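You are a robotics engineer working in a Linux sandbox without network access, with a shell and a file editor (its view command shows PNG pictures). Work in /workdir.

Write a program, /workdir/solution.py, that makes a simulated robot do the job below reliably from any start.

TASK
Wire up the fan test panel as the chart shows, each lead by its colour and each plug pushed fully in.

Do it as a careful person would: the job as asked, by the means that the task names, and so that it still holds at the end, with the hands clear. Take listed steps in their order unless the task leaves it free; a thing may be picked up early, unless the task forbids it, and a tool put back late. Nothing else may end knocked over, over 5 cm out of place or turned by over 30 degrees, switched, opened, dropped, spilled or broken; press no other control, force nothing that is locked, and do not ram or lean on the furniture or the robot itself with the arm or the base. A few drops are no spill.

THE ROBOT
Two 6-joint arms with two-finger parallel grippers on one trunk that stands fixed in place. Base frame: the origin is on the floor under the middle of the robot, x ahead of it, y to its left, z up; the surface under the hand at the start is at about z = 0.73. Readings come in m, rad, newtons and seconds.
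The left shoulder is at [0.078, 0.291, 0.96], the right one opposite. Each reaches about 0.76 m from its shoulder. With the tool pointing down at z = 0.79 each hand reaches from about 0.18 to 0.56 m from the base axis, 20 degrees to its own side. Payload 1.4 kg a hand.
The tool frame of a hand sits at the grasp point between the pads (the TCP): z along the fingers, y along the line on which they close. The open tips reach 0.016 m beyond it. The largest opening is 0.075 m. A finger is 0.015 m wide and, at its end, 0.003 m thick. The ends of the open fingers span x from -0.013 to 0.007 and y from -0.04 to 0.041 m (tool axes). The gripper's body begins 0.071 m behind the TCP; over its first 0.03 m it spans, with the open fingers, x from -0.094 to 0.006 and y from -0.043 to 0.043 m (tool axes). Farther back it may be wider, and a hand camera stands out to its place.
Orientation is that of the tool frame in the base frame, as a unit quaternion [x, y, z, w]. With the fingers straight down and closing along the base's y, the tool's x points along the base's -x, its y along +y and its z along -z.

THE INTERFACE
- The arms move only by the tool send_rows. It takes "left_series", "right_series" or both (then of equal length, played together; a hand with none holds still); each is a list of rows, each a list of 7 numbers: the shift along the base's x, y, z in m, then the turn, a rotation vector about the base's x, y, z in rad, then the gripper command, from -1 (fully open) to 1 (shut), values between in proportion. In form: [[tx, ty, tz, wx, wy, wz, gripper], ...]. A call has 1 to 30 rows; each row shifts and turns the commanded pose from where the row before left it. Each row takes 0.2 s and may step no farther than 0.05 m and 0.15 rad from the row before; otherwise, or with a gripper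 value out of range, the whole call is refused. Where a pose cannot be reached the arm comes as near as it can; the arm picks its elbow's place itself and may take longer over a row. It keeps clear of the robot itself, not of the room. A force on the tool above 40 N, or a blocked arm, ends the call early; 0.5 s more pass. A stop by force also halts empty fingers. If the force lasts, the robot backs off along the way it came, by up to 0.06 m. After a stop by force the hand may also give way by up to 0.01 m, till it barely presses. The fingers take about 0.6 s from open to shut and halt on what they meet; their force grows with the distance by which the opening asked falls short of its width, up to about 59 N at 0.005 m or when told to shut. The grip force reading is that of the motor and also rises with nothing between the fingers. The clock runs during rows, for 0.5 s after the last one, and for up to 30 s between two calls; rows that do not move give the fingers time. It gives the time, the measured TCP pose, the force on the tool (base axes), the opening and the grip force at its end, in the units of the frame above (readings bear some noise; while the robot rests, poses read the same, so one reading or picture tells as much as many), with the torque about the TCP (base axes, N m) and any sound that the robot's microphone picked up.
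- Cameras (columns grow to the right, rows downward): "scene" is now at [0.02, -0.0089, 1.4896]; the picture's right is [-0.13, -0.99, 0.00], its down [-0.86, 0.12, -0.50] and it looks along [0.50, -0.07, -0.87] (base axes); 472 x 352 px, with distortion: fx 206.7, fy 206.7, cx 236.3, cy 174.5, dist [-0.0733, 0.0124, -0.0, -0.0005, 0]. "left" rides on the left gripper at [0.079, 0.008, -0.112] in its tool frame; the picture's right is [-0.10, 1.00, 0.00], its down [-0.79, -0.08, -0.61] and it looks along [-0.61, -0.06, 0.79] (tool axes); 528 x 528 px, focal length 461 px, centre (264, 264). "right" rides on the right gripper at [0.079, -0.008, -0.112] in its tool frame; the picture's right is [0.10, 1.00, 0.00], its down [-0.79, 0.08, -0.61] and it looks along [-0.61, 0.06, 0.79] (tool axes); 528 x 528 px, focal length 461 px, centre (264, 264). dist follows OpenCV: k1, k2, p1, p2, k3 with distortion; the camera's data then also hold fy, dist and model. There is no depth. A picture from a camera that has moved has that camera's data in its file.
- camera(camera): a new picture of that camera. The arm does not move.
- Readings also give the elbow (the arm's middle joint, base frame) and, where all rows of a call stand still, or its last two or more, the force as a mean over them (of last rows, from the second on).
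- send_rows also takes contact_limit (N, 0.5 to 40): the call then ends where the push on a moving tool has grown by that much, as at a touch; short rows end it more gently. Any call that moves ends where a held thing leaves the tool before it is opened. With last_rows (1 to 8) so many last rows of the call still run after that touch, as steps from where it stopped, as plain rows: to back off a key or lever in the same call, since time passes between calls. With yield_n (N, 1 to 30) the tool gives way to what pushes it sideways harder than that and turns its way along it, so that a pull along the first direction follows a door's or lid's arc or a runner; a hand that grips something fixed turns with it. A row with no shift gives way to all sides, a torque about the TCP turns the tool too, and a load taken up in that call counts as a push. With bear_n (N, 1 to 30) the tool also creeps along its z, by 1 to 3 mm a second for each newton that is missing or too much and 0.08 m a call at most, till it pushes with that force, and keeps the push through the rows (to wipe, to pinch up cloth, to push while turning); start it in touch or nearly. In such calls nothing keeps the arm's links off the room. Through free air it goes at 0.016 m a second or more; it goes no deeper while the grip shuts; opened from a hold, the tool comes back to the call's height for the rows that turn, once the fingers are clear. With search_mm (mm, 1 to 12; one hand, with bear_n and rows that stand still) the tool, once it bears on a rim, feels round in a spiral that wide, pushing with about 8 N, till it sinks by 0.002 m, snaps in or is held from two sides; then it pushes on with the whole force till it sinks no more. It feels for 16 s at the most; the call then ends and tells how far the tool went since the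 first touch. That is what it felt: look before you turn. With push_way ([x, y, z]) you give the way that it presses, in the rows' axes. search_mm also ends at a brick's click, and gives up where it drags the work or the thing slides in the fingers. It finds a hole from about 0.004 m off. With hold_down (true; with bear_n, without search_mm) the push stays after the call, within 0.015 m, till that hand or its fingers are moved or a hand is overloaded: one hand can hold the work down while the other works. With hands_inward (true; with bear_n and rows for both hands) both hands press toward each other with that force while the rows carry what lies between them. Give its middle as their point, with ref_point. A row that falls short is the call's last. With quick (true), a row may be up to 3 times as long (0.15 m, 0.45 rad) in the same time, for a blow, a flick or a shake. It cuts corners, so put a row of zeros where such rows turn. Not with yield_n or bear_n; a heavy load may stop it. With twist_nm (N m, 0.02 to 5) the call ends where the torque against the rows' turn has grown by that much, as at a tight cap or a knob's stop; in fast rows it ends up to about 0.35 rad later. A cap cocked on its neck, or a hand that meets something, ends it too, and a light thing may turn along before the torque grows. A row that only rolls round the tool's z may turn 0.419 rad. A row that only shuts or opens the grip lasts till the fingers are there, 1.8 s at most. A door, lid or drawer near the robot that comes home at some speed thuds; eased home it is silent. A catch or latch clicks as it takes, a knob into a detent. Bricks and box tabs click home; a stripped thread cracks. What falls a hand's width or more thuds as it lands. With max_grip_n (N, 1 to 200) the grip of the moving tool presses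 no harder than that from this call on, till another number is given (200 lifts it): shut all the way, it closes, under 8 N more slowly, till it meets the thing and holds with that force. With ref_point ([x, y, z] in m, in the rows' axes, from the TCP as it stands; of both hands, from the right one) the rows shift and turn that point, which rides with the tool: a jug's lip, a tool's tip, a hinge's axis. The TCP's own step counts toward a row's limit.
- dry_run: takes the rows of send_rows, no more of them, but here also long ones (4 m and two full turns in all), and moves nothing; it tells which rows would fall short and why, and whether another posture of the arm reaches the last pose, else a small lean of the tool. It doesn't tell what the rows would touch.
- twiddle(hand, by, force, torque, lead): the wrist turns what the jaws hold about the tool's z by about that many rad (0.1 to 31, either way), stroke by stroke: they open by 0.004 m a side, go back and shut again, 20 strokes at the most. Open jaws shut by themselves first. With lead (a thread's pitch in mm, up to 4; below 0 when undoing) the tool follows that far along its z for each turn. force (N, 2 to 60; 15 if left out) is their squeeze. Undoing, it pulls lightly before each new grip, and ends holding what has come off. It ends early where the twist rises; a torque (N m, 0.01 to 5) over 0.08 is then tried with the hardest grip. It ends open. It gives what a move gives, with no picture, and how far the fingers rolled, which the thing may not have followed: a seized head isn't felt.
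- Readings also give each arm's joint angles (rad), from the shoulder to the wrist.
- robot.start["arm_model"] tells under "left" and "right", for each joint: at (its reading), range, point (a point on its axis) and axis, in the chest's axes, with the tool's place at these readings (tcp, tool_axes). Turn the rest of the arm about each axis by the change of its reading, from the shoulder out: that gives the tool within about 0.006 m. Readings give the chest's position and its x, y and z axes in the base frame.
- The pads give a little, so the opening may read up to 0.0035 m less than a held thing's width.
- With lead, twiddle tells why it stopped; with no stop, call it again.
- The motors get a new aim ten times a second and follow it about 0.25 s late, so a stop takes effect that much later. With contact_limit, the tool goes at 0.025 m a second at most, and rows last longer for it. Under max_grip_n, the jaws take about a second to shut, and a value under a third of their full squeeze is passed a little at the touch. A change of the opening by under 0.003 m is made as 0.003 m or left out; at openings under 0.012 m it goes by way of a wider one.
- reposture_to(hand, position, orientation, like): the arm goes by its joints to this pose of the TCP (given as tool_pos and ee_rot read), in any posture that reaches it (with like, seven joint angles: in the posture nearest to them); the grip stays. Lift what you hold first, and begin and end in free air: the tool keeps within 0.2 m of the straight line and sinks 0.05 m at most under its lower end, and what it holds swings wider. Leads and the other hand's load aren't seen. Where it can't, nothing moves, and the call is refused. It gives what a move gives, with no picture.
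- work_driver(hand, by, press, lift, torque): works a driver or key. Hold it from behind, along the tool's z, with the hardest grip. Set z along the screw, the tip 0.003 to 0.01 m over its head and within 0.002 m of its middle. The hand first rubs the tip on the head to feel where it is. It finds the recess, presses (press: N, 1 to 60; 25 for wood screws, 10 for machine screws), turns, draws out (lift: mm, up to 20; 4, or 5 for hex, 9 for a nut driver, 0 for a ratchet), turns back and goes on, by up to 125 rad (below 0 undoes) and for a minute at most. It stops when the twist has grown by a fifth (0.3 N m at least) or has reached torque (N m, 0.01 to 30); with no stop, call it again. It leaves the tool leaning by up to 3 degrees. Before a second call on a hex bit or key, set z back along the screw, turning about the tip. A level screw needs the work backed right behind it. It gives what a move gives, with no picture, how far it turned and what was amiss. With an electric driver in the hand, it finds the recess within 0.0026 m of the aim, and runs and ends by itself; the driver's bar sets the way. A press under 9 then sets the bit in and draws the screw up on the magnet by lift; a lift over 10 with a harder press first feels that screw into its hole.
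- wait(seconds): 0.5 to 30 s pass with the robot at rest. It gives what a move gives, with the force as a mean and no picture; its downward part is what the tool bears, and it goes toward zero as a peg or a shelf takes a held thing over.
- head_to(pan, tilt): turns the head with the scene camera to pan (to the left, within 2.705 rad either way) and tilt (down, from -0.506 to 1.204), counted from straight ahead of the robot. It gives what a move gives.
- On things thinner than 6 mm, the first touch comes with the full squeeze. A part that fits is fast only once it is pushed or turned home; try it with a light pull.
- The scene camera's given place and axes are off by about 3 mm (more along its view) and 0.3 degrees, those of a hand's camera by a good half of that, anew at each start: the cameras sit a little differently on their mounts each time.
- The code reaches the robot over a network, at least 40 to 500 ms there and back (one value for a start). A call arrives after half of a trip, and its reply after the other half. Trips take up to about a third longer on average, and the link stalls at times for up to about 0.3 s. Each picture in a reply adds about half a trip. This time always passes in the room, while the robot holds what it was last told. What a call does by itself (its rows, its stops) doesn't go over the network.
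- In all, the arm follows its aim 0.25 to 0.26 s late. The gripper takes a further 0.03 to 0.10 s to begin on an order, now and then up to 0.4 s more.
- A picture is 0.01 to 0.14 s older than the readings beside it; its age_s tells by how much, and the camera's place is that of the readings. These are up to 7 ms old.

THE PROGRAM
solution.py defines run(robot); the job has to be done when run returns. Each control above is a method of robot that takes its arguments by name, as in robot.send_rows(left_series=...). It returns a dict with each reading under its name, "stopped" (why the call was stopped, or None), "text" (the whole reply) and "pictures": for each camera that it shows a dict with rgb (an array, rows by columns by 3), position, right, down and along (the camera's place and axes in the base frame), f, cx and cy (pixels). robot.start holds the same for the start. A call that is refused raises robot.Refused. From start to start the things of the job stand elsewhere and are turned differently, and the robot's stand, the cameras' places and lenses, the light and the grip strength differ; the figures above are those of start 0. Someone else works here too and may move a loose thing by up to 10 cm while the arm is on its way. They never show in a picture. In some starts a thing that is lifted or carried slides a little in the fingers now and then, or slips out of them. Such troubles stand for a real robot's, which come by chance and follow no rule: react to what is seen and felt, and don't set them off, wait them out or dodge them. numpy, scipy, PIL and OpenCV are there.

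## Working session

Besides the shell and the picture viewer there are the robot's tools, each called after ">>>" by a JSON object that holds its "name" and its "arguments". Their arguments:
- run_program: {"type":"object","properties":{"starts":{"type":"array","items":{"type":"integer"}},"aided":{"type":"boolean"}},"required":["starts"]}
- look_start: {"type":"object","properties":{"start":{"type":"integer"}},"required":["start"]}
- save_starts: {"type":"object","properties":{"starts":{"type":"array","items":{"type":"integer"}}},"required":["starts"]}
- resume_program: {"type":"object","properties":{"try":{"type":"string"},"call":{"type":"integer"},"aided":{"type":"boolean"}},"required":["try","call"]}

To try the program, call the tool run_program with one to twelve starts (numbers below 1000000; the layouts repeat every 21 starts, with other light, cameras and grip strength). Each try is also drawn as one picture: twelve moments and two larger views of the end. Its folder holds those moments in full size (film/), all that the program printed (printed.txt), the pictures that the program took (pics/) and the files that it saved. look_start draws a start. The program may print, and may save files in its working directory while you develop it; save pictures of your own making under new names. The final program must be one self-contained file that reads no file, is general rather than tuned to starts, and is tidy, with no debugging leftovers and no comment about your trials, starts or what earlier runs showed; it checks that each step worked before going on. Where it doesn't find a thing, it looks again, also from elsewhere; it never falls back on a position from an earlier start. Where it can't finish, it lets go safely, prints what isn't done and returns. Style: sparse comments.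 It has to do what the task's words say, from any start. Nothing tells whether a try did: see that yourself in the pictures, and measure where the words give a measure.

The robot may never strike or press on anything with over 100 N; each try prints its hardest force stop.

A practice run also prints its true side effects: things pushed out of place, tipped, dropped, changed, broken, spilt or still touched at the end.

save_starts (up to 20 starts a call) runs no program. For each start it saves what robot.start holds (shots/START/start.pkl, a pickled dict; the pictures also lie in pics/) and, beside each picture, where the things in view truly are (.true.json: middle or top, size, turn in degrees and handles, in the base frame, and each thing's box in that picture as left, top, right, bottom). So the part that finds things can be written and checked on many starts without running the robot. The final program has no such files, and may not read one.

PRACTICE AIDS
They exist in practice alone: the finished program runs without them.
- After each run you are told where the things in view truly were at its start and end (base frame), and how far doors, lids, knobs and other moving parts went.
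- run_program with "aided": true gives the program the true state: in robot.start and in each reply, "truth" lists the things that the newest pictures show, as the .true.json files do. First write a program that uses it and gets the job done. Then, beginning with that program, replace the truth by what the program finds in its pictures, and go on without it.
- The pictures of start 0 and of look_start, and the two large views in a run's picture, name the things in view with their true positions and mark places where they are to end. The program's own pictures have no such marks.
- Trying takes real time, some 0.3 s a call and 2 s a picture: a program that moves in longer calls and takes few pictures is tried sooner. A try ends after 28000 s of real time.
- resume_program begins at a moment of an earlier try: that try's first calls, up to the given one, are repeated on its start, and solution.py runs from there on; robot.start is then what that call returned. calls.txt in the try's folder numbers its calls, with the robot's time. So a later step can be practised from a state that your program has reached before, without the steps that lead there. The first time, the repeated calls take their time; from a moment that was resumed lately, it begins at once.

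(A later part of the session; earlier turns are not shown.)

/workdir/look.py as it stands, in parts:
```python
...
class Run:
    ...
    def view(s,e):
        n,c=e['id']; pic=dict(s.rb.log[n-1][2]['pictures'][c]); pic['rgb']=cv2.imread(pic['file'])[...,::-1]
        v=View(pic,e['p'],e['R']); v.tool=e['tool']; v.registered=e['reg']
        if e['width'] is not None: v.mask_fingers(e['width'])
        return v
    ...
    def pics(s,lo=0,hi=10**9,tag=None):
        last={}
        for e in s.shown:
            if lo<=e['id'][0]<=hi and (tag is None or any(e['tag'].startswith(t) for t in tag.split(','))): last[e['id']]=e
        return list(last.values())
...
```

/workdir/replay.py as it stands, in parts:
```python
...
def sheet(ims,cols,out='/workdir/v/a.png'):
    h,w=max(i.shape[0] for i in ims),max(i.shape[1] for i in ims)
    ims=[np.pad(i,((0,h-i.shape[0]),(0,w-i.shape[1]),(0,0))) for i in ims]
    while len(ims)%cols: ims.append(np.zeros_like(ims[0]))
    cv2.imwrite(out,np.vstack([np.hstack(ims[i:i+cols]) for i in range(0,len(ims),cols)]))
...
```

View /workdir/v/a.png

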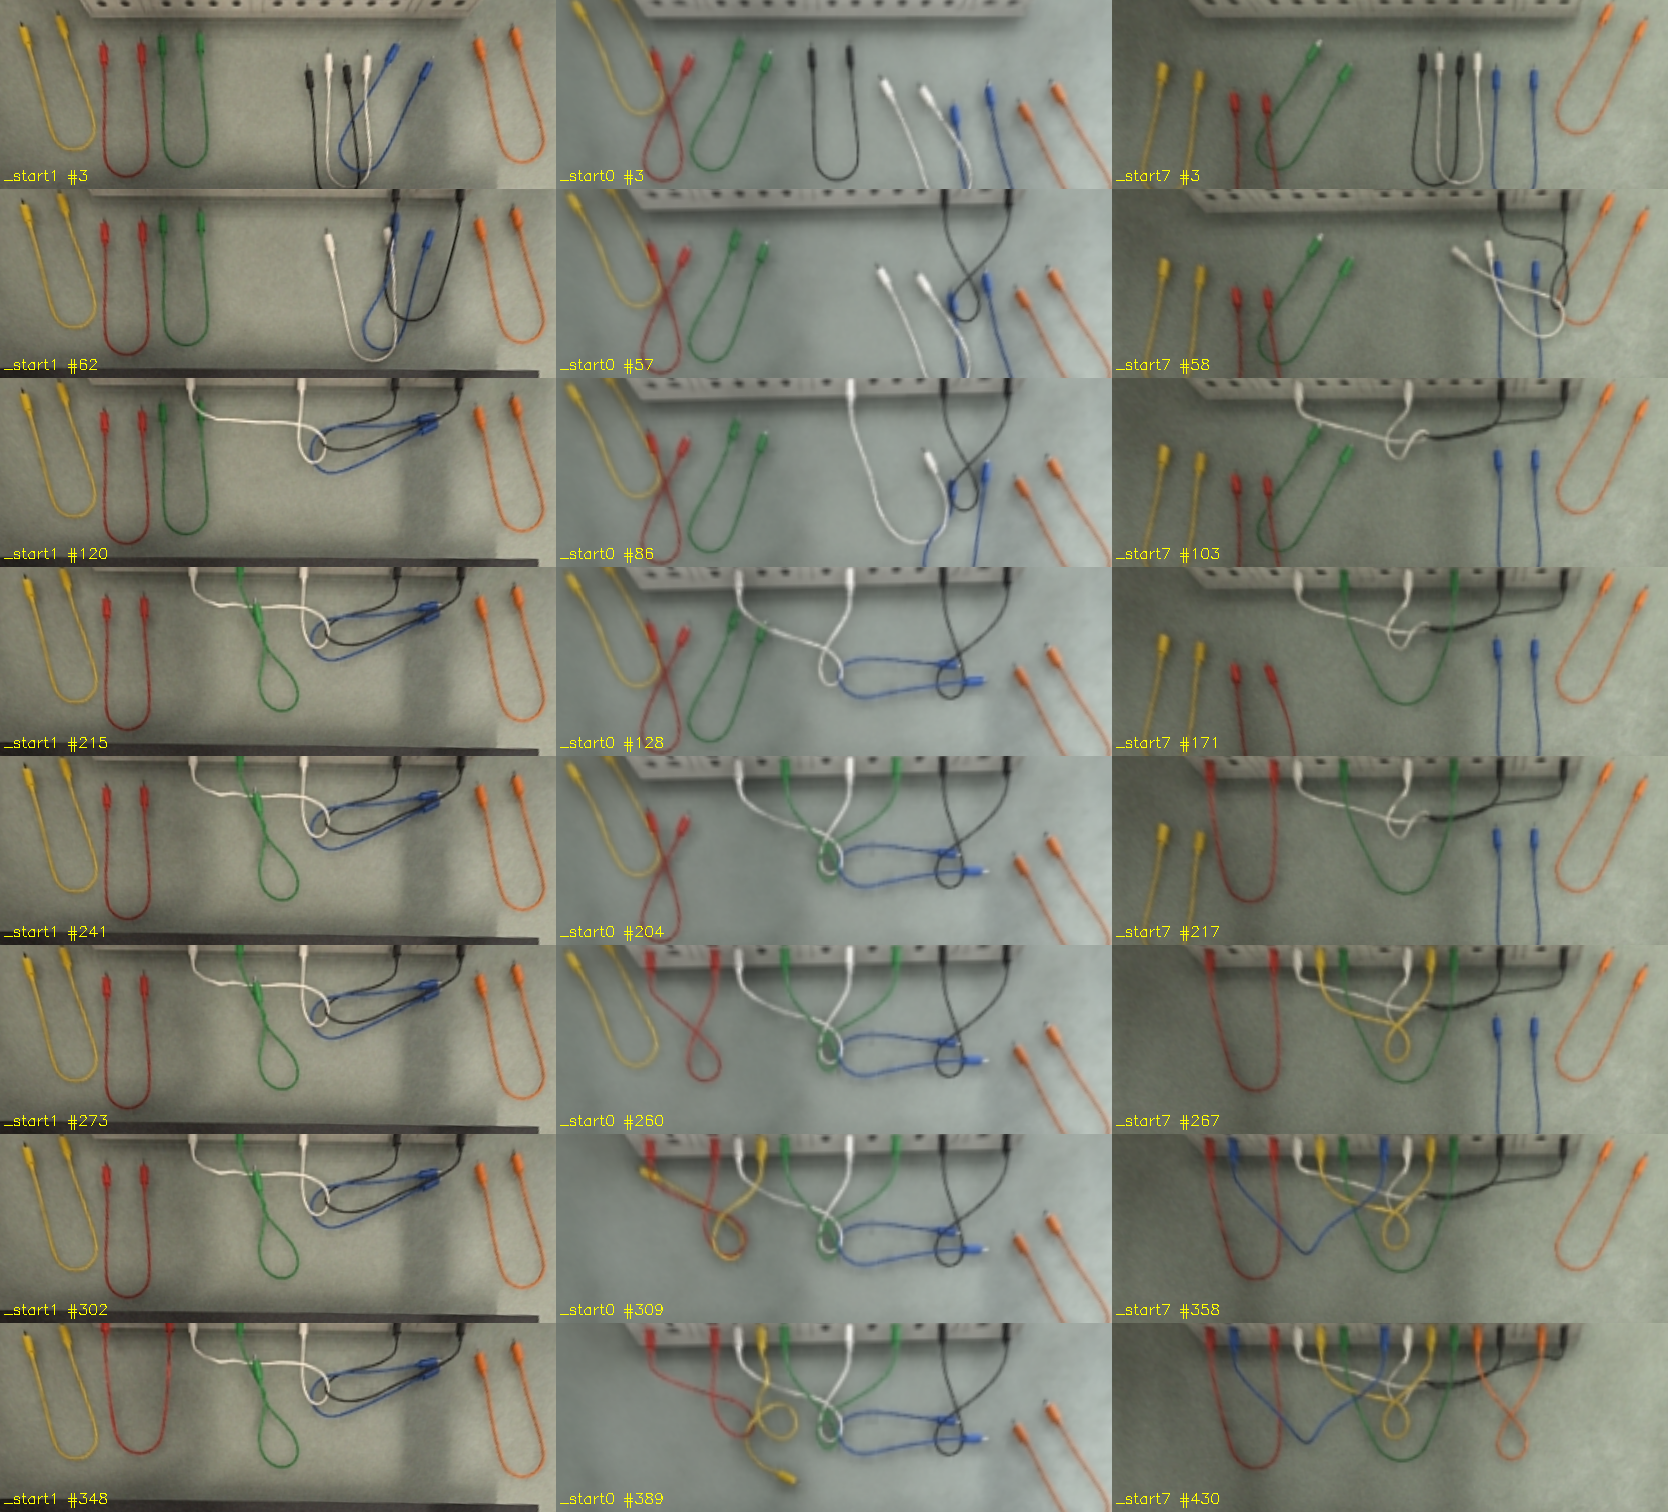

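```bash
cd /workdir && ls -la --time-style=full-iso runs/015_start*/notes.txt runs/014_start*/notes.txt | awk '{print $7,$9}'; for s in 0 1 7 8; do ls -l --time-style=full-iso runs/015_start$s/pics | sed -n '5p;$p' | awk '{print $7,$9}'; done
```

```text
13:01:10.707070092 runs/014_start0/notes.txt
13:16:51.108389665 runs/014_start1/notes.txt
13:05:18.889756302 runs/014_start10/notes.txt
12:37:48.876554969 runs/014_start11/notes.txt
13:21:42.379449264 runs/014_start2/notes.txt
12:13:53.479824116 runs/014_start3/notes.txt
12:09:44.859202567 runs/014_start4/notes.txt
12:20:08.970033032 runs/014_start5/notes.txt
13:00:24.123825433 runs/014_start6/notes.txt
12:20:19.843237725 runs/014_start7/notes.txt
13:06:22.869753429 runs/014_start8/notes.txt
12:26:51.574917096 runs/014_start9/notes.txt
15:12:47.902385259 runs/015_start0/notes.txt
16:06:53.658906874 runs/015_start1/notes.txt
14:58:17.657032284 runs/015_start7/notes.txt
15:03:40.993431962 runs/015_start8/notes.txt
00:00:00.000000000 000_right.png
00:00:00.000000000 666_scene.png
00:00:00.000000000 000_right.png
00:00:00.000000000 998_right.png
00:00:00.000000000 000_right.png
00:00:00.000000000 474_scene.png
00:00:00.000000000 000_right.png
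00:00:00.000000000 554_scene.png
```

```bash
cd /workdir && cat > g60.py <<'E'
from look import *
ims=[]
for n in sys.argv[1:]:
    r=Run(n); es=r.pics(tag='film'); print(n,len(es))
    idx=np.linspace(2,len(es)-1,5).round().astype(int)
    for i in idx:
        e=es[i]; v=r.view(e); im=v.rgb[20:300,90:400,::-1].astype(np.uint8).copy(); cv2.putText(im,f"{n[-6:]} {e['id'][0]}",(3,270),0,.5,(0,255,255),1); ims.append(im)
sheet(ims,5)
E
python3 g60.py 015_start1 015_start0 015_start7 015_start8; grep -A42 HOIST runs/015_start8/notes.txt | grep " at " | cut -c1-120 | tail -14
```

```text
015_start1 12
015_start0 11
015_start7 13
015_start8 10
      right at [-119.15 -270.99  242.59] lag [  6.92   0.56 -19.69  21.25   6.76   5.33] F [-5.2 -2.5 -2.8] w 11.700 
      right at [-118.36 -269.63  330.14] lag [  3.26 -20.32 -17.27  18.62   4.69  -6.15] F [ 2.8 -0.6 -0.4] w 11.700 
      right at [-117.31 -271.91  416.18] lag [ 12.16 -18.98 -14.54  -0.44  10.04  -8.49] F [-1.6 -1.  -3.6] w 11.700 
      right at [-100.88 -199.43  413.21] lag [  9.39   7.94 -26.55  22.81   6.97   9.29] F [-3.8 -4.1 -6.5] w 11.700 
      right at [ -85.91 -126.44  412.74] lag [  4.15  11.43 -32.56  22.33   0.84   1.95] F [-4.9 -5.2 -6.2] w 11.700 
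      right at [-113.45  -53.11  372.09] lag [  5.67 -18.47   4.21   2.74  -1.06   7.42] F [5.6 6.4 5. ] w 11.700 
      right at [-158.19  -55.29  327.56] lag [  7.91 -16.21   3.94   0.45  -6.28   8.5 ] F [4.1 6.1 3.1] w 11.700 
      right at [-165.15  -56.95  260.15] lag [ -6.29   6.5    3.08 -11.1  -17.42  -1.29] F [0.7 0.7 2.5] w 11.700 
      right at [-169.43  -56.97  196.58] lag [ -3.41   5.42  11.38 -15.   -12.61  -0.05] F [1.9 3.5 2. ] w 11.700 
      right at [-135.92  -25.45  136.47] lag [ -1.86  12.36 -18.32  -5.13   2.06  -8.85] F [-3.2 -3.1  0.2] w 11.700 
      right at [-102.58    9.14   79.21] lag [ -3.58   6.31  -4.1  -19.17   1.45 -13.35] F [-6.7 -7.5  0.8] w 11.700 
      right at [-82.59   7.51  51.46] lag [ -4.59   6.68  -8.28  -9.48 -12.1   -9.56] F [-4.9 -5.4  0.3] w 11.700 
      right at [-52.66   2.58  42.22] lag [ -4.7    7.28  -3.92   1.19 -12.18  -8.92] F [-0.7 -0.1  0. ] w 11.700 
right look [-0.5  -0.75  0.67 -0.01 -0.08  0.03] at [-53.85   2.34  42.66]
```

View /workdir/v/a.png

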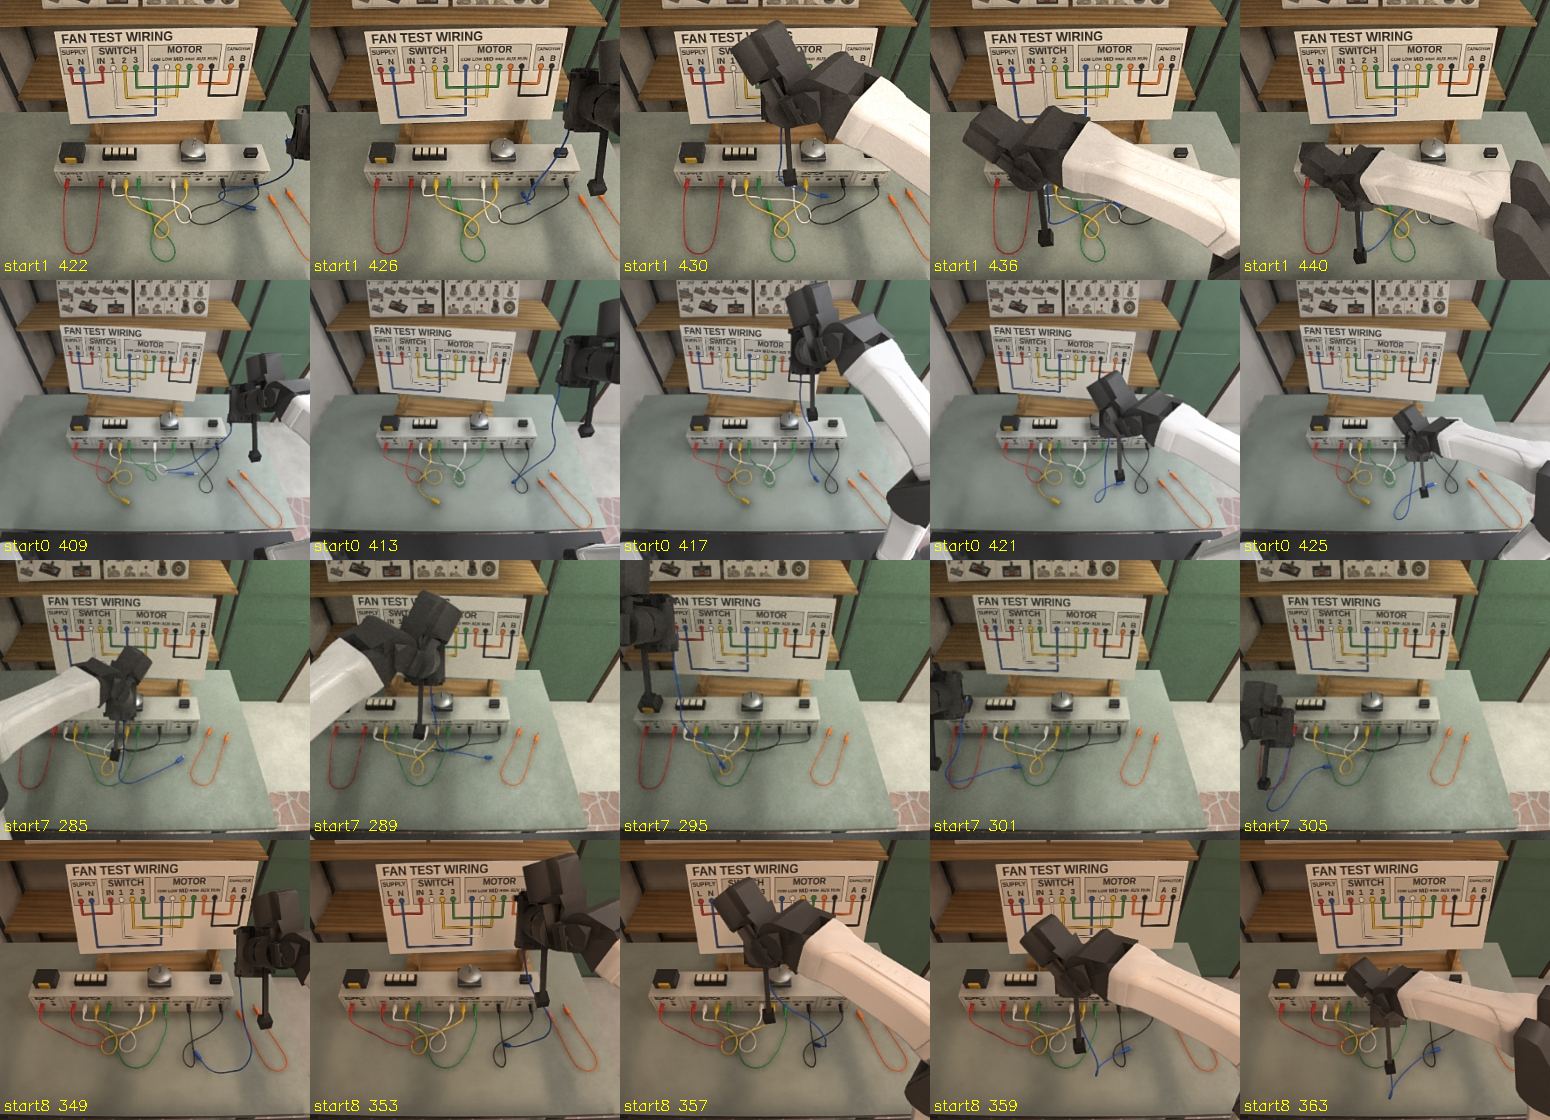

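```bash
cd /workdir; ls; wc -l src/*.py solution.py; cat build.py; cat sm.sh
```

```text
back.pkl
build.py
cal.pkl
det.pkl
ends.py
g1.py
g10.py
g11.py
g12.py
g13.py
g14.py
g15.py
g16.py
g17.py
g18.py
g19.py
g2.py
g20.py
g21.py
g22.py
g23.py
g24.py
g25.py
g26.py
g27.py
g28.py
g29.py
g3.py
g30.py
g31.py
g32.py
g33.py
g34.py
g35.py
g36.py
g37.py
g38.py
g39.py
g4.py
g40.py
g41.py
g42.py
g43.py
g44.py
g45.py
g46.py
g47.py
g48.py
g49.py
g5.py
g50.py
g51.py
g52.py
g53.py
g54.py
g55.py
g56.py
g57.py
g58.py
g59.py
g6.py
g60.py
g7.py
g8.py
g9.py
harness.py
kin.py
lags.pkl
look.py
mkresume.py
mont.py
o32.txt
obs.pkl
pan.py
pics
plugobs.pkl
r1.py
r2.py
r3.py
replay.py
reshow.py
runs
shots
sm.sh
solution.py
src
src_v1
src_v2
src_v3
start0
summ.py
t1.py
timeline.py
truthlib.py
undefined.py
v
x1.py
x2.py
x3.py
x4.py
x5.py
x6.py
   309 src/a_base.py
   261 src/b_panel.py
   325 src/c_plugs.py
   273 src/d_arm.py
   673 src/e_task.py
  1881 solution.py
  3722 total
import sys,glob,re
def source(extra=()):
    return '\n\n'.join(open(f).read().strip('\n')+'\n' for f in sorted(glob.glob('/workdir/src/*.py'))+list(extra))
if __name__=='__main__':
    if sys.argv[1:]==['final']:
        s=''.join(l for l in source().splitlines(True) if not re.match(r'\s*(note|show)\(',l) and not l.rstrip().endswith('# dev'))
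    else:
        s=source(sys.argv[1:])+open('/workdir/harness.py').read()
    compile(s,'solution.py','exec'); open('/workdir/solution.py','w').write(s); print(len(s.splitlines()),'lines')
python3 summ.py ${N:-60} "$@" 2>&1 | sed -e 's/the plug is not where it was seen/notseen/g; s/no hand gets at the plug/nohand/g; s/the grip on the cord reads/cordgrip/g; s/the grip reads/grip/g; s/, /,/g; s/stopped in row [0-9]* (\([lr]\)[^|]*force[^|!]*/FORCE\1/g'
```

```bash
cd /workdir; cat src/a_base.py src/b_panel.py
```

```text
"""Wires up the fan test panel.

Work is done in the panel's frame: the origin lies on the table under the middle of the
socket face, x points into the panel, y to the left, z up. A plug is given by the middle
of its shoulder (where the pin leaves the barrel) and the direction of its pin.
"""
import itertools

import cv2
import numpy as np
from scipy.ndimage import gaussian_filter, gaussian_filter1d, map_coordinates, maximum_filter
from scipy.optimize import linear_sum_assignment
from scipy.spatial.transform import Rotation

TABLE_Z = 0.73
X, Y, Z = np.eye(3)

NAMES = 'L N IN 1 2 3 COM LOW MID HIGH AUX RUN A B'.split()
SOCKET_Y = np.array([305, 265, 195, 155, 115, 75, 5, -35, -75, -115, -155, -195, -265, -305]) / 1000
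SOCKET_Z, SOCKET_R = 0.042, 0.0075
GROUPS = [(0, 1), (2, 5), (6, 11), (12, 13)]
FRAME_SIDE, FRAME_TOP, FRAME_BOTTOM = 0.0266, 0.0851, 0.0182
# The panel's case, the parts on top of it and its feet.
PANEL = [np.array([[0, -0.34, 0], [0.11, 0.34, 0.092]]), np.array([[0.017, -0.33, 0], [0.11, 0.33, 0.155]]),
         np.array([[0.008, -0.36, 0], [0.11, 0.36, 0.008]])]
TABLE = np.array([[-0.34, -0.53, -0.01], [0.2, 0.66, 0.02]])
WALL = np.array([[-1, 0.66, 0], [1, 1, 1]])

PIN, BARREL, RELIEF, RADIUS, AXIS_Z, CORD_R = 0.014, 0.030, 0.0115, 0.0069, 0.0065, 0.0022
HUES = {'red': 28, 'orange': 57, 'yellow': 81, 'green': 170, 'blue': 245}
COLOURS = list(HUES) + ['black', 'white']

JOINTS = [0, 1, 3, 4, 5, 6]
STICTION = np.array([5, 12, 9, 8, 5, 6]) / 1000
STIFFNESS = np.array([75, 75, 75, 10, 10, 10])
PLAY = 0.0028
MOUNT = {'left': ([0.079, 0.0078, -0.1119], [-0.49642, -0.54776, 1.60167]),
         'right': ([0.079, -0.0078, -0.1119], [-0.53348, -0.48403, 1.41548])}
# One shut finger as the hand camera sees it, in tool axes.
FINGER = np.array([[8, 23, -68], [7, 23, -54], [6, 7, -10], [6, 2.1, 16], [5.5, 0.1, 16.5],
                   [-7.5, 1, 19.5], [-46, 1.8, -26], [-60, 2, -62]]) / 1000
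FINGER_PAD = np.array([[7, 23, -54], [5.5, 0.1, 16.5], [5, 4, -52], [6, 4, -70]]) / 1000
GAP = 0.075
# The back of a hand camera, in tool axes, has to stay ahead of the robot's stand or above it.
CAMERA_BACK, STAND_X = np.array([0.1, 0, -0.12]), 0.178


def turn(w):
    return Rotation.from_rotvec(w).as_matrix()


def rotvec(R):
    return Rotation.from_matrix(R).as_rotvec()


def unit(v):
    return v / np.linalg.norm(v, axis=-1, keepdims=True)


def norm(v):
    return float(np.linalg.norm(v))


def wrap(a):
    return (a + np.pi) % (2 * np.pi) - np.pi


def heading(yaw):
    return np.array([np.cos(yaw), np.sin(yaw), 0.0])


def attitude(yaw, pitch):
    """Tool axes with the fingers leaning forward from straight down by pitch."""
    return turn(Z * yaw) @ turn(-Y * pitch) @ np.diag([-1.0, 1.0, -1.0])


def on_face(y, z):
    y, z = np.broadcast_arrays(y, z)
    return np.stack([np.zeros(y.shape), y, z], -1)


def socket(k):
    return np.array([0.0, SOCKET_Y[k], SOCKET_Z])


def inside(points, box):
    return ((points >= box[0]) & (points <= box[1])).all(-1)


def robust_fit(residuals, noise, prior, steps=4, start=0.0):
    """Gauss-Newton with Cauchy weights about a zero-mean prior. Gives mean, covariance, weights."""
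    x, info = start + np.zeros(len(prior)), np.linalg.inv(prior)
    r = residuals(x)
    jac = np.stack([(residuals(x + e * 1e-5) - r) / 1e-5 for e in np.eye(len(x))], 1)
    for step in range(steps):
        scale = 2 * noise * max(1.0, 2.0 ** (steps - 3 - step))
        w = 1 / (1 + (r / scale) ** 2)
        hess = info + jac.T @ (jac * (w / noise ** 2)[:, None])
        x = x - np.linalg.solve(hess, info @ x + jac.T @ (w * r / noise ** 2))
        r = residuals(x)
    return x, np.linalg.inv(hess), w


class Chain:
    """Kinematics of one arm in the base frame."""

    def __init__(self, model, chest):
        self.at = np.array(model['at'])[JOINTS]
        self.range = np.array(model['range'])[JOINTS]
        self.points = np.array(model['point'])[JOINTS] + chest
        self.axes = unit(np.array(model['axis'])[JOINTS])
        self.skews = [np.cross(np.eye(3), a) for a in self.axes]
        self.tcp = np.array(model['tcp']) + chest
        self.tool = Rotation.from_matrix(np.array(model['tool_axes']).T).as_matrix()

    def forward(self, q):
        """Tool position, axes, Jacobian and the joints' places."""
        R, t, axes, points = np.eye(3), np.zeros(3), [], []
        for a, p, k, angle in zip(self.axes, self.points, self.skews, q - self.at):
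            axes.append(R @ a)
            points.append(R @ p + t)
            R = R @ (np.eye(3) + np.sin(angle) * k + (1 - np.cos(angle)) * k @ k)
            t = points[-1] - R @ p
        tcp, axes, points = R @ self.tcp + t, np.array(axes), np.array(points)
        return tcp, R @ self.tool, np.r_[np.cross(axes, tcp - points).T, axes.T], points

    def inverse(self, p, R, q):
        """Joint angles near q that give the pose, or None."""
        for _ in range(30):
            tcp, tool, jac, _ = self.forward(q)
            error = np.r_[p - tcp, rotvec(R @ tool.T)]
            if np.abs(error).max() < 1e-5:
                return q
            step = np.linalg.solve(jac.T @ jac + 1e-4 * np.eye(6), jac.T @ error)
            q = q + step * min(1.0, 0.5 / np.abs(step).max())
        return None

    def load(self, q):
        """Rough torque of the arm's own weight on each joint."""
        tcp, tool, jac, at = self.forward(q)
        parts = [((at[1] + at[2]) / 2, 1.2, 2), ((at[2] + at[3]) / 2, 1.0, 3), (at[4], 0.6, 4),
                 (tcp - tool @ [0.044, 0, 0.11], 0.8, 6)]
        torque = np.zeros(6)
        for centre, mass, n in parts:
            torque[:n] += (jac[3:, :n].T * np.cross(centre - at[:n], -9.8 * mass * Z)).sum(1)
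        return torque


class Calibration:
    """Kalman filter for where the hands truly are, fed by what they see of the panel.

    State: the panel's place and yaw, then for each arm its joint offsets, its sag, its
    backlash and a short-lived rest of the pose error.
    """
    SIZE = 17
    REST = np.array([0.0008] * 3 + [0.0025] * 3)

    def __init__(self, chains):
        self.first = {side: 4 + self.SIZE * k for k, side in enumerate(chains)}
        self.chains = chains
        self.x = np.zeros(4 + 2 * self.SIZE)
        self.x[:3] = 0.5, 0, TABLE_Z
        self.cov = np.zeros((len(self.x),) * 2)
        self.cov[:4, :4] = np.diag([0.006, 0.004, 0.002, 0.01]) ** 2
        self.seen_at = {side: chain.at for side, chain in chains.items()}
        for side, k in self.first.items():
            jac = chains[side].forward(chains[side].at)[2][:3]
            info = np.diag(np.radians([1.5, 1.5, 2, 3, 3, 3]) ** -2) + jac.T @ jac / 0.01 ** 2
            self.cov[k:k + 6, k:k + 6] = np.linalg.inv(info)
            rest = np.r_[0.001, 0.003, 0.003, 0.0004, 0.0005, self.REST]
            self.cov[k + 6:k + self.SIZE, k + 6:k + self.SIZE] = np.diag(rest ** 2)
            self.x[k + 9:k + 11] = PLAY, -0.0008

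    def to_panel(self, p, R):
        W = turn(-Z * self.x[3])
        return W @ (p - self.x[:3]), W @ R

    def to_base(self, p, R):
        W = turn(Z * self.x[3])
        return W @ p + self.x[:3], W @ R

    def _terms(self, side, q, slack):
        terms = np.c_[np.eye(6), np.zeros((6, 5))]
        terms[[1, 2, 3], [6, 7, 8]] = (self.chains[side].load(q) - [0, 6, 4, 0, 0, 0])[1:4]
        terms[[0, 1], [9, 10]] = slack
        return terms

    def _memory(self, side, q):
        return np.exp(-norm(q - self.seen_at[side]) / 0.5)

    def pose(self, side, q, slack):
        k = self.first[side]
        own = self.x[k:k + self.SIZE]
        p, R = self.to_panel(*self.chains[side].forward(q + self._terms(side, q, slack) @ own[:11])[:2])
        rest = own[11:] * self._memory(side, q)
        return p + rest[:3], turn(rest[3:]) @ R

    def joints(self, side, p, R, seed, slack):
        """The readings at which the tool is truly at this pose, or None."""
        k = self.first[side]
        own, q = self.x[k:k + self.SIZE], seed
        for _ in range(2):
            rest = own[11:] * self._memory(side, q)
            true = self.chains[side].inverse(*self.to_base(p - rest[:3], turn(-rest[3:]) @ R), q)
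            if true is None:
                return None
            q = true - self._terms(side, true, slack) @ own[:11]
        return q

    def expect(self, side, q, slack):
        """Moves the filter on to these readings and gives the covariance of the tool's pose."""
        k = self.first[side]
        rest = slice(k + 11, k + self.SIZE)
        keep = min(self._memory(side, q), 0.95)
        self.x[rest] *= keep
        self.cov[rest] *= keep
        self.cov[:, rest] *= keep
        self.cov[rest, rest] += np.diag(self.REST ** 2) * (1 - keep ** 2)
        self.seen_at[side] = q
        terms, W = self._terms(side, q, slack), turn(-Z * self.x[3])
        jac = self.chains[side].forward(q + terms @ self.x[k:k + 11])[2]
        self.jac = np.zeros((6, len(self.x)))
        self.jac[:3, :3] = -W
        self.jac[:, 3] = -np.r_[np.cross(Z, self.pose(side, q, slack)[0]), Z]
        self.jac[:, k:k + 11] = np.r_[W @ jac[:3], W @ jac[3:]] @ terms
        self.jac[:, rest] = np.eye(6)
        return self.jac @ self.cov @ self.jac.T

    def update(self, shift, cov):
        """Takes in the corrected pose (as a shift from the expected one) and its covariance."""
        prior = self.jac @ self.cov @ self.jac.T
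        gain = self.cov @ self.jac.T @ np.linalg.inv(prior)
        self.x = self.x + gain @ shift
        self.cov = self.cov - gain @ (prior - cov) @ gain.T
        self.cov = (self.cov + self.cov.T) / 2


class View:
    """A picture with its camera's pose."""

    def __init__(self, picture, p=None, R=None):
        self.rgb = picture['rgb'].astype(np.float32)
        self.grey = self.rgb.mean(2)
        self.f = np.array([picture['f'], picture.get('fy', picture['f'])])
        self.centre = np.array([picture['cx'], picture['cy']]) - 0.5
        self.dist = picture.get('dist')
        self.p = np.array(picture['position']) if p is None else p
        self.R = np.c_[picture['right'], picture['down'], picture['along']] if R is None else R
        self.free = np.ones(self.grey.shape, np.float32)
        self.tool = None
        self.registered = False
        self.colours = self.edges = None

    def project(self, points):
        local = (points - self.p) @ self.R
        uv = local[..., :2] / np.maximum(local[..., 2:], 1e-3)
        if self.dist is not None:
            r2 = np.minimum((uv ** 2).sum(-1, keepdims=True), 9.0)
            uv = uv * (1 + self.dist[0] * r2 + self.dist[1] * r2 ** 2)
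        return uv * self.f + self.centre

    def at(self, uv, image, outside=0.0):
        if image.ndim == 3:
            return np.stack([self.at(uv, image[..., c], outside) for c in range(image.shape[2])], -1)
        return map_coordinates(image, [uv[..., 1], uv[..., 0]], order=1, cval=outside)

    def sample(self, points):
        """Grey values at these points; NaN where they are hidden or out of the picture."""
        uv = self.project(points)
        return np.where(self.at(uv, self.free) > 0.99, self.at(uv, self.grey), np.nan)

    def warp(self, points, image):
        uv = np.clip(self.project(points), -9, 9999).astype(np.float32)
        return cv2.remap(image, uv[..., 0], uv[..., 1], cv2.INTER_LINEAR)

    def on_table(self, uv):
        """Where the rays through these pixels meet the table."""
        flat = (uv - self.centre) / self.f
        if self.dist is not None:
            flat = cv2.undistortPoints(flat.reshape(-1, 1, 2), np.eye(3), np.array(self.dist)).reshape(uv.shape)
        rays = np.concatenate([flat, np.ones(uv.shape[:-1] + (1,))], -1) @ self.R.T
        return self.p + rays * (-self.p[2] / np.minimum(rays[..., 2:], -0.01))

    def blocked(self, points, low, high):
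        """Whether a box lies between the camera and each point."""
        rays = points - self.p + 1e-9
        a, b = (low - self.p) / rays, (high - self.p) / rays
        return np.maximum(np.minimum(a, b).max(-1), 0) < np.minimum(np.maximum(a, b).min(-1), 1)

    def moved(self, shift):
        """Camera pose after a shift and turn about the tool's point."""
        R = turn(shift[3:])
        return self.tool[0] + shift[:3] + R @ (self.p - self.tool[0]), R @ self.R

    def move(self, shift):
        self.p, self.R = self.moved(shift)
        self.tool = self.tool[0] + shift[:3], turn(shift[3:]) @ self.tool[1]

    def mask_fingers(self, width):
        hidden = np.zeros(self.grey.shape, np.uint8)
        for sign, outline in itertools.product((-1, 1), (FINGER, FINGER_PAD)):
            points = (outline + Y * width / 2) * [1, sign, 1]
            uv = self.project(self.tool[0] + points @ self.tool[1].T)
            cv2.fillPoly(hidden, [np.round(uv * 8).astype(np.int32)], 1, shift=3)
        self.fingers = hidden.copy()
        hidden[int(0.745 * len(hidden)):] = 1
        self.free = 1 - cv2.dilate(hidden, np.ones((7, 7), np.uint8)).astype(np.float32)


def locate_panel(view):
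    """Place and yaw of the panel in the base frame from a head picture, and how well they fit."""
    step = 0.002
    xs, ys = np.arange(0.3, 0.85, step), np.arange(-0.8, 0.8, step)
    grid = np.stack(np.broadcast_arrays(xs[:, None], ys[None], TABLE_Z + SOCKET_Z), -1)
    light = np.log(view.warp(grid, view.grey) + 5)
    spots = np.clip(gaussian_filter(light, (1.5, 6)) - gaussian_filter(light, 1.5), -0.12, 0.12)
    smooth = gaussian_filter(light, (2, 4))

    def shifted(image, dx, dy):
        return np.roll(image, (-round(dx / step), -round(dy / step)), (0, 1))

    dots = spots - (shifted(spots, 0, 0.02) + shifted(spots, 0, -0.02)) / 2
    rims = sum(np.clip(shifted(smooth, a, 0) - shifted(smooth, b, 0), -0.3, 0.3)
               for a, b in ((0.05, 0.028), (-0.014, -0.032)))
    cue, best = dots + 0.1 * rims, (-1,)
    for yaw in np.radians(np.arange(-12, 12.1)):
        score = sum(shifted(cue, -y * np.sin(yaw), y * np.cos(yaw)) for y in SOCKET_Y) / len(SOCKET_Y)
        i, j = np.unravel_index(score.argmax(), score.shape)
        if score[i, j] > best[0]:
            best = score[i, j], np.array([xs[i], ys[j], TABLE_Z]), yaw
    return best


def log_colour(ratio):
    """Two chroma axes and the lightness of colours given as log ratios to their ground."""
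    r, g, b = np.moveaxis(ratio, -1, 0)
    return np.stack([r - g, (r + g) / 2 - b, (r + g + b) / 3], -1)


def read_chart(view):
    """The lead colour for each socket, from the row of dots on the chart behind the panel, or None."""
    step = 0.002
    ys, zs = np.arange(-0.65, 0.65, step), np.arange(0.1, 0.55, step)
    flat = cv2.GaussianBlur(view.warp(on_face(ys[None], zs[:, None]) + 0.25 * X, view.rgb), (0, 0), 1)
    paper = cv2.morphologyEx(flat, cv2.MORPH_CLOSE, np.ones((5, 17)))
    colour = log_colour(np.log((flat + 8) / (paper + 8)))
    ink = np.minimum(np.linalg.norm(colour[..., :2], axis=-1), 1.0).astype(np.float32)
    spots = np.pad(ink - np.maximum(np.roll(ink, 8, 1), np.roll(ink, -8, 1)), 200)
    best = (-1,)
    for scale, slope in itertools.product(np.arange(0.7, 1.0, 0.01), np.arange(-0.2, 0.201, 0.02)):
        offsets = np.round(np.outer(SOCKET_Y * scale / step, [slope, 1])).astype(int)
        score = sum(spots[200 + i:200 + i + len(zs), 200 + j:200 + j + len(ys)] for i, j in offsets)
        if score.max() > best[0]:
            best = score.max(), offsets + np.unravel_index(score.argmax(), score.shape)
    rows, columns = np.clip(best[1], 2, np.array(ink.shape) - 3).T
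    around = np.array([colour[rows + i, columns + j] for i in (-1, 0, 1) for j in (-1, 0, 1)])
    a, b, light = np.median(around, 0).T
    chroma, hue = np.hypot(a, b), np.arctan2(b, a)
    costs = [abs(wrap(hue - np.radians(own))) + 3 * np.maximum(0.4 - chroma, 0) for own in HUES.values()]
    costs += [2 * np.maximum(chroma - 0.15, 0) + np.maximum(sign * (light + middle), 0) * 2
              for sign, middle in ((1, 0.7), (-1, 0.35))]
    costs = np.repeat(costs, 2, 0).T
    sockets, slots = linear_sum_assignment(costs ** 2)
    note('chart', best[0], costs[sockets, slots], np.degrees(hue).round(), chroma, light)
    return [COLOURS[k // 2] for k in slots] if costs[sockets, slots].max() < 0.6 else None


def match_sockets(view):
    """Pairs dark discs with sockets when the camera's pose is still far off."""
    ys, zs = np.arange(-0.42, 0.42, 0.001), np.arange(-0.04, 0.12, 0.001)
    flat = view.sample(on_face(ys[None], zs[:, None]))
    seen = cv2.erode(np.isfinite(flat).astype(np.uint8), np.ones((19, 19)))[11:-11, 11:-11] > 0
    flat = np.log(np.nan_to_num(flat, nan=1) + 5).astype(np.float32)
    r = np.hypot(*np.mgrid[-11:12, -11:12])
    ring, area = np.clip(r - 7, 0, 1).astype(np.float32), (r < 11.5).astype(np.float32)
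    fit = np.nan_to_num(cv2.matchTemplate(flat, ring, cv2.TM_CCOEFF_NORMED, mask=area), posinf=0, neginf=0)
    kernel = ring * area / (ring * area).sum() - (1 - ring) / (1 - ring).sum()
    fit[~seen | (cv2.filter2D(flat, -1, kernel)[11:-11, 11:-11] < 0.25)] = 0
    rows, columns = np.nonzero((fit == maximum_filter(fit, 15)) & (fit > 0.72))
    discs = ys[columns + 11] + 1j * (zs[rows + 11] - SOCKET_Z)
    options = {}
    for (i, j), (a, b) in itertools.product(itertools.combinations(range(len(discs)), 2),
                                            itertools.permutations(range(len(NAMES)), 2)):
        scale, offset = (SOCKET_Y[a] - SOCKET_Y[b]) / (discs[i] - discs[j]), abs(SOCKET_Y[a] - discs[i])
        if abs(abs(scale) - 1) > 0.18 or abs(np.angle(scale)) > 0.22 or offset > 0.08:
            continue
        mapped = (discs - discs[i]) * scale + SOCKET_Y[a]
        apart = abs(mapped[:, None] - SOCKET_Y)
        near = apart.min(1) < 0.004
        score = near.sum() - (~near & (abs(mapped.imag) < 0.004)).sum() - offset / 0.08
        key = tuple(np.nonzero(near)[0]), tuple(apart.argmin(1)[near])
        options[key] = max(score, options.get(key, -9))
    if not options:
        return None
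    found, sockets = max(options, key=options.get)
    pairs = dict(zip(found, sockets))
    rivals = [s for key, s in options.items() if any(pairs.get(i, k) != k for i, k in zip(*key))]
    if len(found) < 4 or options[found, sockets] - max(rivals, default=-9) < 0.6:
        return None
    discs = discs[list(found)]
    return on_face(SOCKET_Y[list(sockets)], SOCKET_Z), view.project(on_face(discs.real, discs.imag + SOCKET_Z))


def peak(profiles, k):
    """Sub-sample place of the extreme at index k of each row."""
    i = np.arange(len(k))
    a, b, c = profiles[i, k - 1], profiles[i, k], profiles[i, k + 1]
    bend = a - 2 * b + c
    return k + np.clip((a - c) / np.where(abs(bend) > 1e-9, 2 * bend, np.inf), -1, 1)


def empty_sockets(view, span):
    """The sockets that show as a full dark disc, with the pixel of its middle."""
    angles = np.linspace(0, 2 * np.pi, 32, endpoint=False)
    radii = np.arange(SOCKET_R - 0.0025, SOCKET_R + span + 0.002, 0.0002)
    basis, found = np.c_[np.cos(angles), np.sin(angles), np.ones(32)], {}
    for k, y in enumerate(SOCKET_Y):
        rays = view.sample(on_face(y + np.outer(basis[:, 0], radii), SOCKET_Z + np.outer(basis[:, 1], radii)))
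        good = np.isfinite(rays).all(1) & (rays[:, -1] > 1.3 * rays[:, 0])
        if good.sum() < 25:
            continue
        slope = gaussian_filter1d(np.nan_to_num(rays), 2, axis=1, order=1, mode='nearest')
        rim = radii[0] + 0.0002 * peak(slope, slope[:, 1:-1].argmax(1) + 1)
        for limit in (0.0012, 0.0006, 0.0004):
            circle = np.linalg.lstsq(basis[good], rim[good], rcond=None)[0]
            good &= abs(basis @ circle - rim) < limit
        if good.sum() >= 25 and abs(circle[2] - SOCKET_R) < 0.0006:
            found[k] = view.project(on_face(y + circle[0], SOCKET_Z + circle[1]))
    return found


def frame_lines(view, span):
    """Points of the printed frames, the pixels where they show and the normals there."""
    marks = []
    for a, b in GROUPS:
        left, right = SOCKET_Y[a] + FRAME_SIDE, SOCKET_Y[b] - FRAME_SIDE
        marks += [(0, y, z, 0, 0, 1) for y in np.arange(right + 0.006, left - 0.004, 0.008)
                  for z in (FRAME_TOP, FRAME_BOTTOM)]
        marks += [(0, y, z, 0, 1, 0) for z in np.arange(FRAME_BOTTOM + 0.006, FRAME_TOP - 0.004, 0.008)
                  for y in (left, right)]
    marks = np.array(marks)
    marks = marks[np.isfinite(view.sample(marks[:, :3]))]
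    points, normals = marks[:, :3], marks[:, 3:]
    along, offsets = np.cross(normals, X), np.arange(-span - 0.0018, span + 0.0019, 0.0002)
    profiles = view.sample(points[:, None, None] + normals[:, None, None] * offsets[:, None, None]
                           + along[:, None, None] * np.linspace(-0.003, 0.003, 7)[:, None]).mean(2)
    light = np.log(gaussian_filter1d(np.nan_to_num(profiles), 1.5, axis=1) + 5)
    depth = np.minimum(light[:, :-16], light[:, 16:]) - light[:, 8:-8]
    k, i = depth[:, 1:-1].argmax(1) + 9, np.arange(len(points))
    good = np.isfinite(profiles).all(1) & (depth[i, k - 8] > 0.08)
    for _ in range(2):
        k = k + np.argmin([light[i, k - 1], light[i, k], light[i, k + 1]], 0) - 1
    shown = points + normals * (offsets[0] + 0.0002 * peak(light, k))[:, None]
    uv = view.project(shown)
    tangent = unit(view.project(shown + along * 0.001) - uv)
    return points[good], uv[good], (tangent[:, ::-1] * [-1, 1])[good]


class Lettering:
    """The panel's print, learnt from early pictures; it still shows when the sockets are taken."""
    STEP = 0.0005

    def __init__(self):
        self.ys = np.arange(-0.35, 0.35, self.STEP)
        self.zs = np.arange(-0.01, 0.11, self.STEP)
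        self.ink = np.zeros((len(self.zs), len(self.ys)), np.float32)
        self.quality = np.zeros_like(self.ink)

    def flatten(self, view):
        grid = on_face(self.ys[None], self.zs[:, None])
        seen = view.warp(grid, view.free) > 0.99
        light = np.log(view.warp(grid, view.grey) + 5)
        light[~seen] = np.median(light[seen]) if seen.any() else 0
        paper = cv2.morphologyEx(cv2.GaussianBlur(light, (0, 0), 1), cv2.MORPH_CLOSE, np.ones((15, 15)))
        return np.clip(paper - light, -0.1, 0.8), seen

    def learn(self, view):
        ink, seen = self.flatten(view)
        distance = np.linalg.norm(on_face(self.ys, 0.065) - view.p, axis=1)
        quality = (cv2.erode(seen.astype(np.uint8), np.ones((9, 9))) * (-view.p[0] / distance ** 2)).astype(np.float32)
        better = quality > self.quality
        self.ink[better], self.quality[better] = ink[better], quality[better]

    def match(self, view, span):
        """Points of the print and the pixels where they show."""
        ink, seen = self.flatten(view)
        reach, half, points, shown = round(span / self.STEP) + 1, 13, [], []
        for z, y in itertools.product((0.0585, 0.076), np.arange(-0.325, 0.326, 0.01)):
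            i, j = round((z - self.zs[0]) / self.STEP), round((y - self.ys[0]) / self.STEP)
            patch = np.s_[i - half:i + half + 1, j - half:j + half + 1]
            if not seen[patch].all() or not self.quality[patch].all():
                continue
            if (self.ink[patch] > 0.3).mean() < 0.15 or j < half + reach or j + half + reach >= len(self.ys):
                continue
            window = ink[i - half - reach:i + half + reach + 1, j - half - reach:j + half + reach + 1]
            fit = cv2.matchTemplate(window, self.ink[patch], cv2.TM_CCOEFF_NORMED)
            a, b = np.unravel_index(fit.argmax(), fit.shape)
            if fit[a, b] > 0.8 and 0 < a < 2 * reach and 0 < b < 2 * reach:
                dz, dy = peak(np.array([fit[:, b], fit[a]]), np.array([a, b])) - reach
                points.append([0, self.ys[j], self.zs[i]])
                shown.append([0, self.ys[j] + dy * self.STEP, self.zs[i] + dz * self.STEP])
        return np.reshape(points, (-1, 3)), view.project(np.reshape(shown, (-1, 3)))


def register(view, prior, lettering):
    """Corrects a hand view's pose by the panel's face. Gives the shift and its covariance, or None."""
    start = view.p, view.R, view.tool

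    def solve(points, pixels, noise, lines):
        view.p, view.R, view.tool = start
        allowed = np.r_[points, lines[0]]

        def residuals(shift):
            p, R = view.moved(shift)
            local = (allowed - p) @ R
            uv = local[:, :2] / local[:, 2:] * view.f + view.centre
            return np.r_[(uv[:len(points)] - pixels).ravel(), ((uv[len(points):] - lines[1]) * lines[2]).sum(1)]

        noise = np.r_[np.repeat(noise, 2), np.full(len(lines[0]), 0.35)]
        shift, cov, weights = robust_fit(residuals, noise, prior, steps=10)
        view.move(shift)
        return shift, cov, weights

    def give_up():
        view.p, view.R, view.tool = start

    if np.sqrt(np.trace(prior[3:, 3:])) > 0.03:
        pairs = match_sockets(view)
        if pairs is None:
            return None
        solve(*pairs, np.full(len(pairs[0]), 1.5), (np.zeros((0, 3)), np.zeros((0, 2)), np.zeros((0, 2))))
    for span in (0.006, 0.002, 0.001):
        discs, (letters, shown) = empty_sockets(view, min(span, 0.003)), lettering.match(view, span)
        lines = frame_lines(view, min(span, 0.004))
        if len(lines[0]) + 4 * len(discs) + 2 * len(letters) < 16:
            return give_up()
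        points = np.r_[on_face(SOCKET_Y[list(discs)], SOCKET_Z), letters]
        pixels = np.r_[np.reshape(list(discs.values()), (-1, 2)), shown]
        shift, cov, weights = solve(points, pixels, np.r_[[0.15] * len(discs), [0.4] * len(letters)], lines)
    if (weights > 0.5).mean() < 0.7 or shift @ np.linalg.solve(prior, shift) > 250:
        return give_up()
    view.registered, view.empty = True, set(discs)
    return shift, cov


def locate_fingers(shots, mount):
    """Where a hand camera truly sits on its gripper, from the fingers' outlines."""
    position, R = mount
    stations = np.concatenate([np.linspace(FINGER[2], FINGER[3], 14)[1:-1], np.linspace(FINGER[4], FINGER[5], 6)[1:-1],
                               [(FINGER[3] + FINGER[4]) / 2] * 5])
    ahead = np.repeat([FINGER[3] - FINGER[2], FINGER[5] - FINGER[4], FINGER[4] - FINGER[3]], [12, 4, 5], 0)
    shifts = np.stack(np.meshgrid(*[np.arange(-0.005, 0.0051, 0.00025)] * 3), -1).reshape(-1, 3)
    local = shifts @ R
    shifts = shifts[abs(local[:, 2]) < 0.004]
    score = -(shifts ** 2).sum(1) / 0.0015 ** 2 * 0.02
    for picture, width in shots:
        view = View(picture, position, R)
        light = gaussian_filter(np.log(view.grey + 10), 1.0)
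        slope = np.stack(np.gradient(light)[::-1], -1)
        for sign in (-1, 1):
            use = np.r_[np.ones(12), np.full(4, width > 0.03), np.ones(5)] > 0
            points = ((stations + Y * width / 2) * [1, sign, 1])[use]
            tangent = unit(view.project(points + (ahead * [1, sign, 1])[use] * 0.01) - view.project(points))
            outward = tangent[:, ::-1] * [1, -1] * -sign
            uv = np.round(view.project(points - shifts[:, None])).astype(int)
            score += np.clip((slope[uv[..., 1], uv[..., 0]] * outward).sum(-1), -0.05, 0.2).sum(1)
    weight = np.exp((score - score.max()) / 0.2)
    return position + weight @ shifts / weight.sum(), R
```

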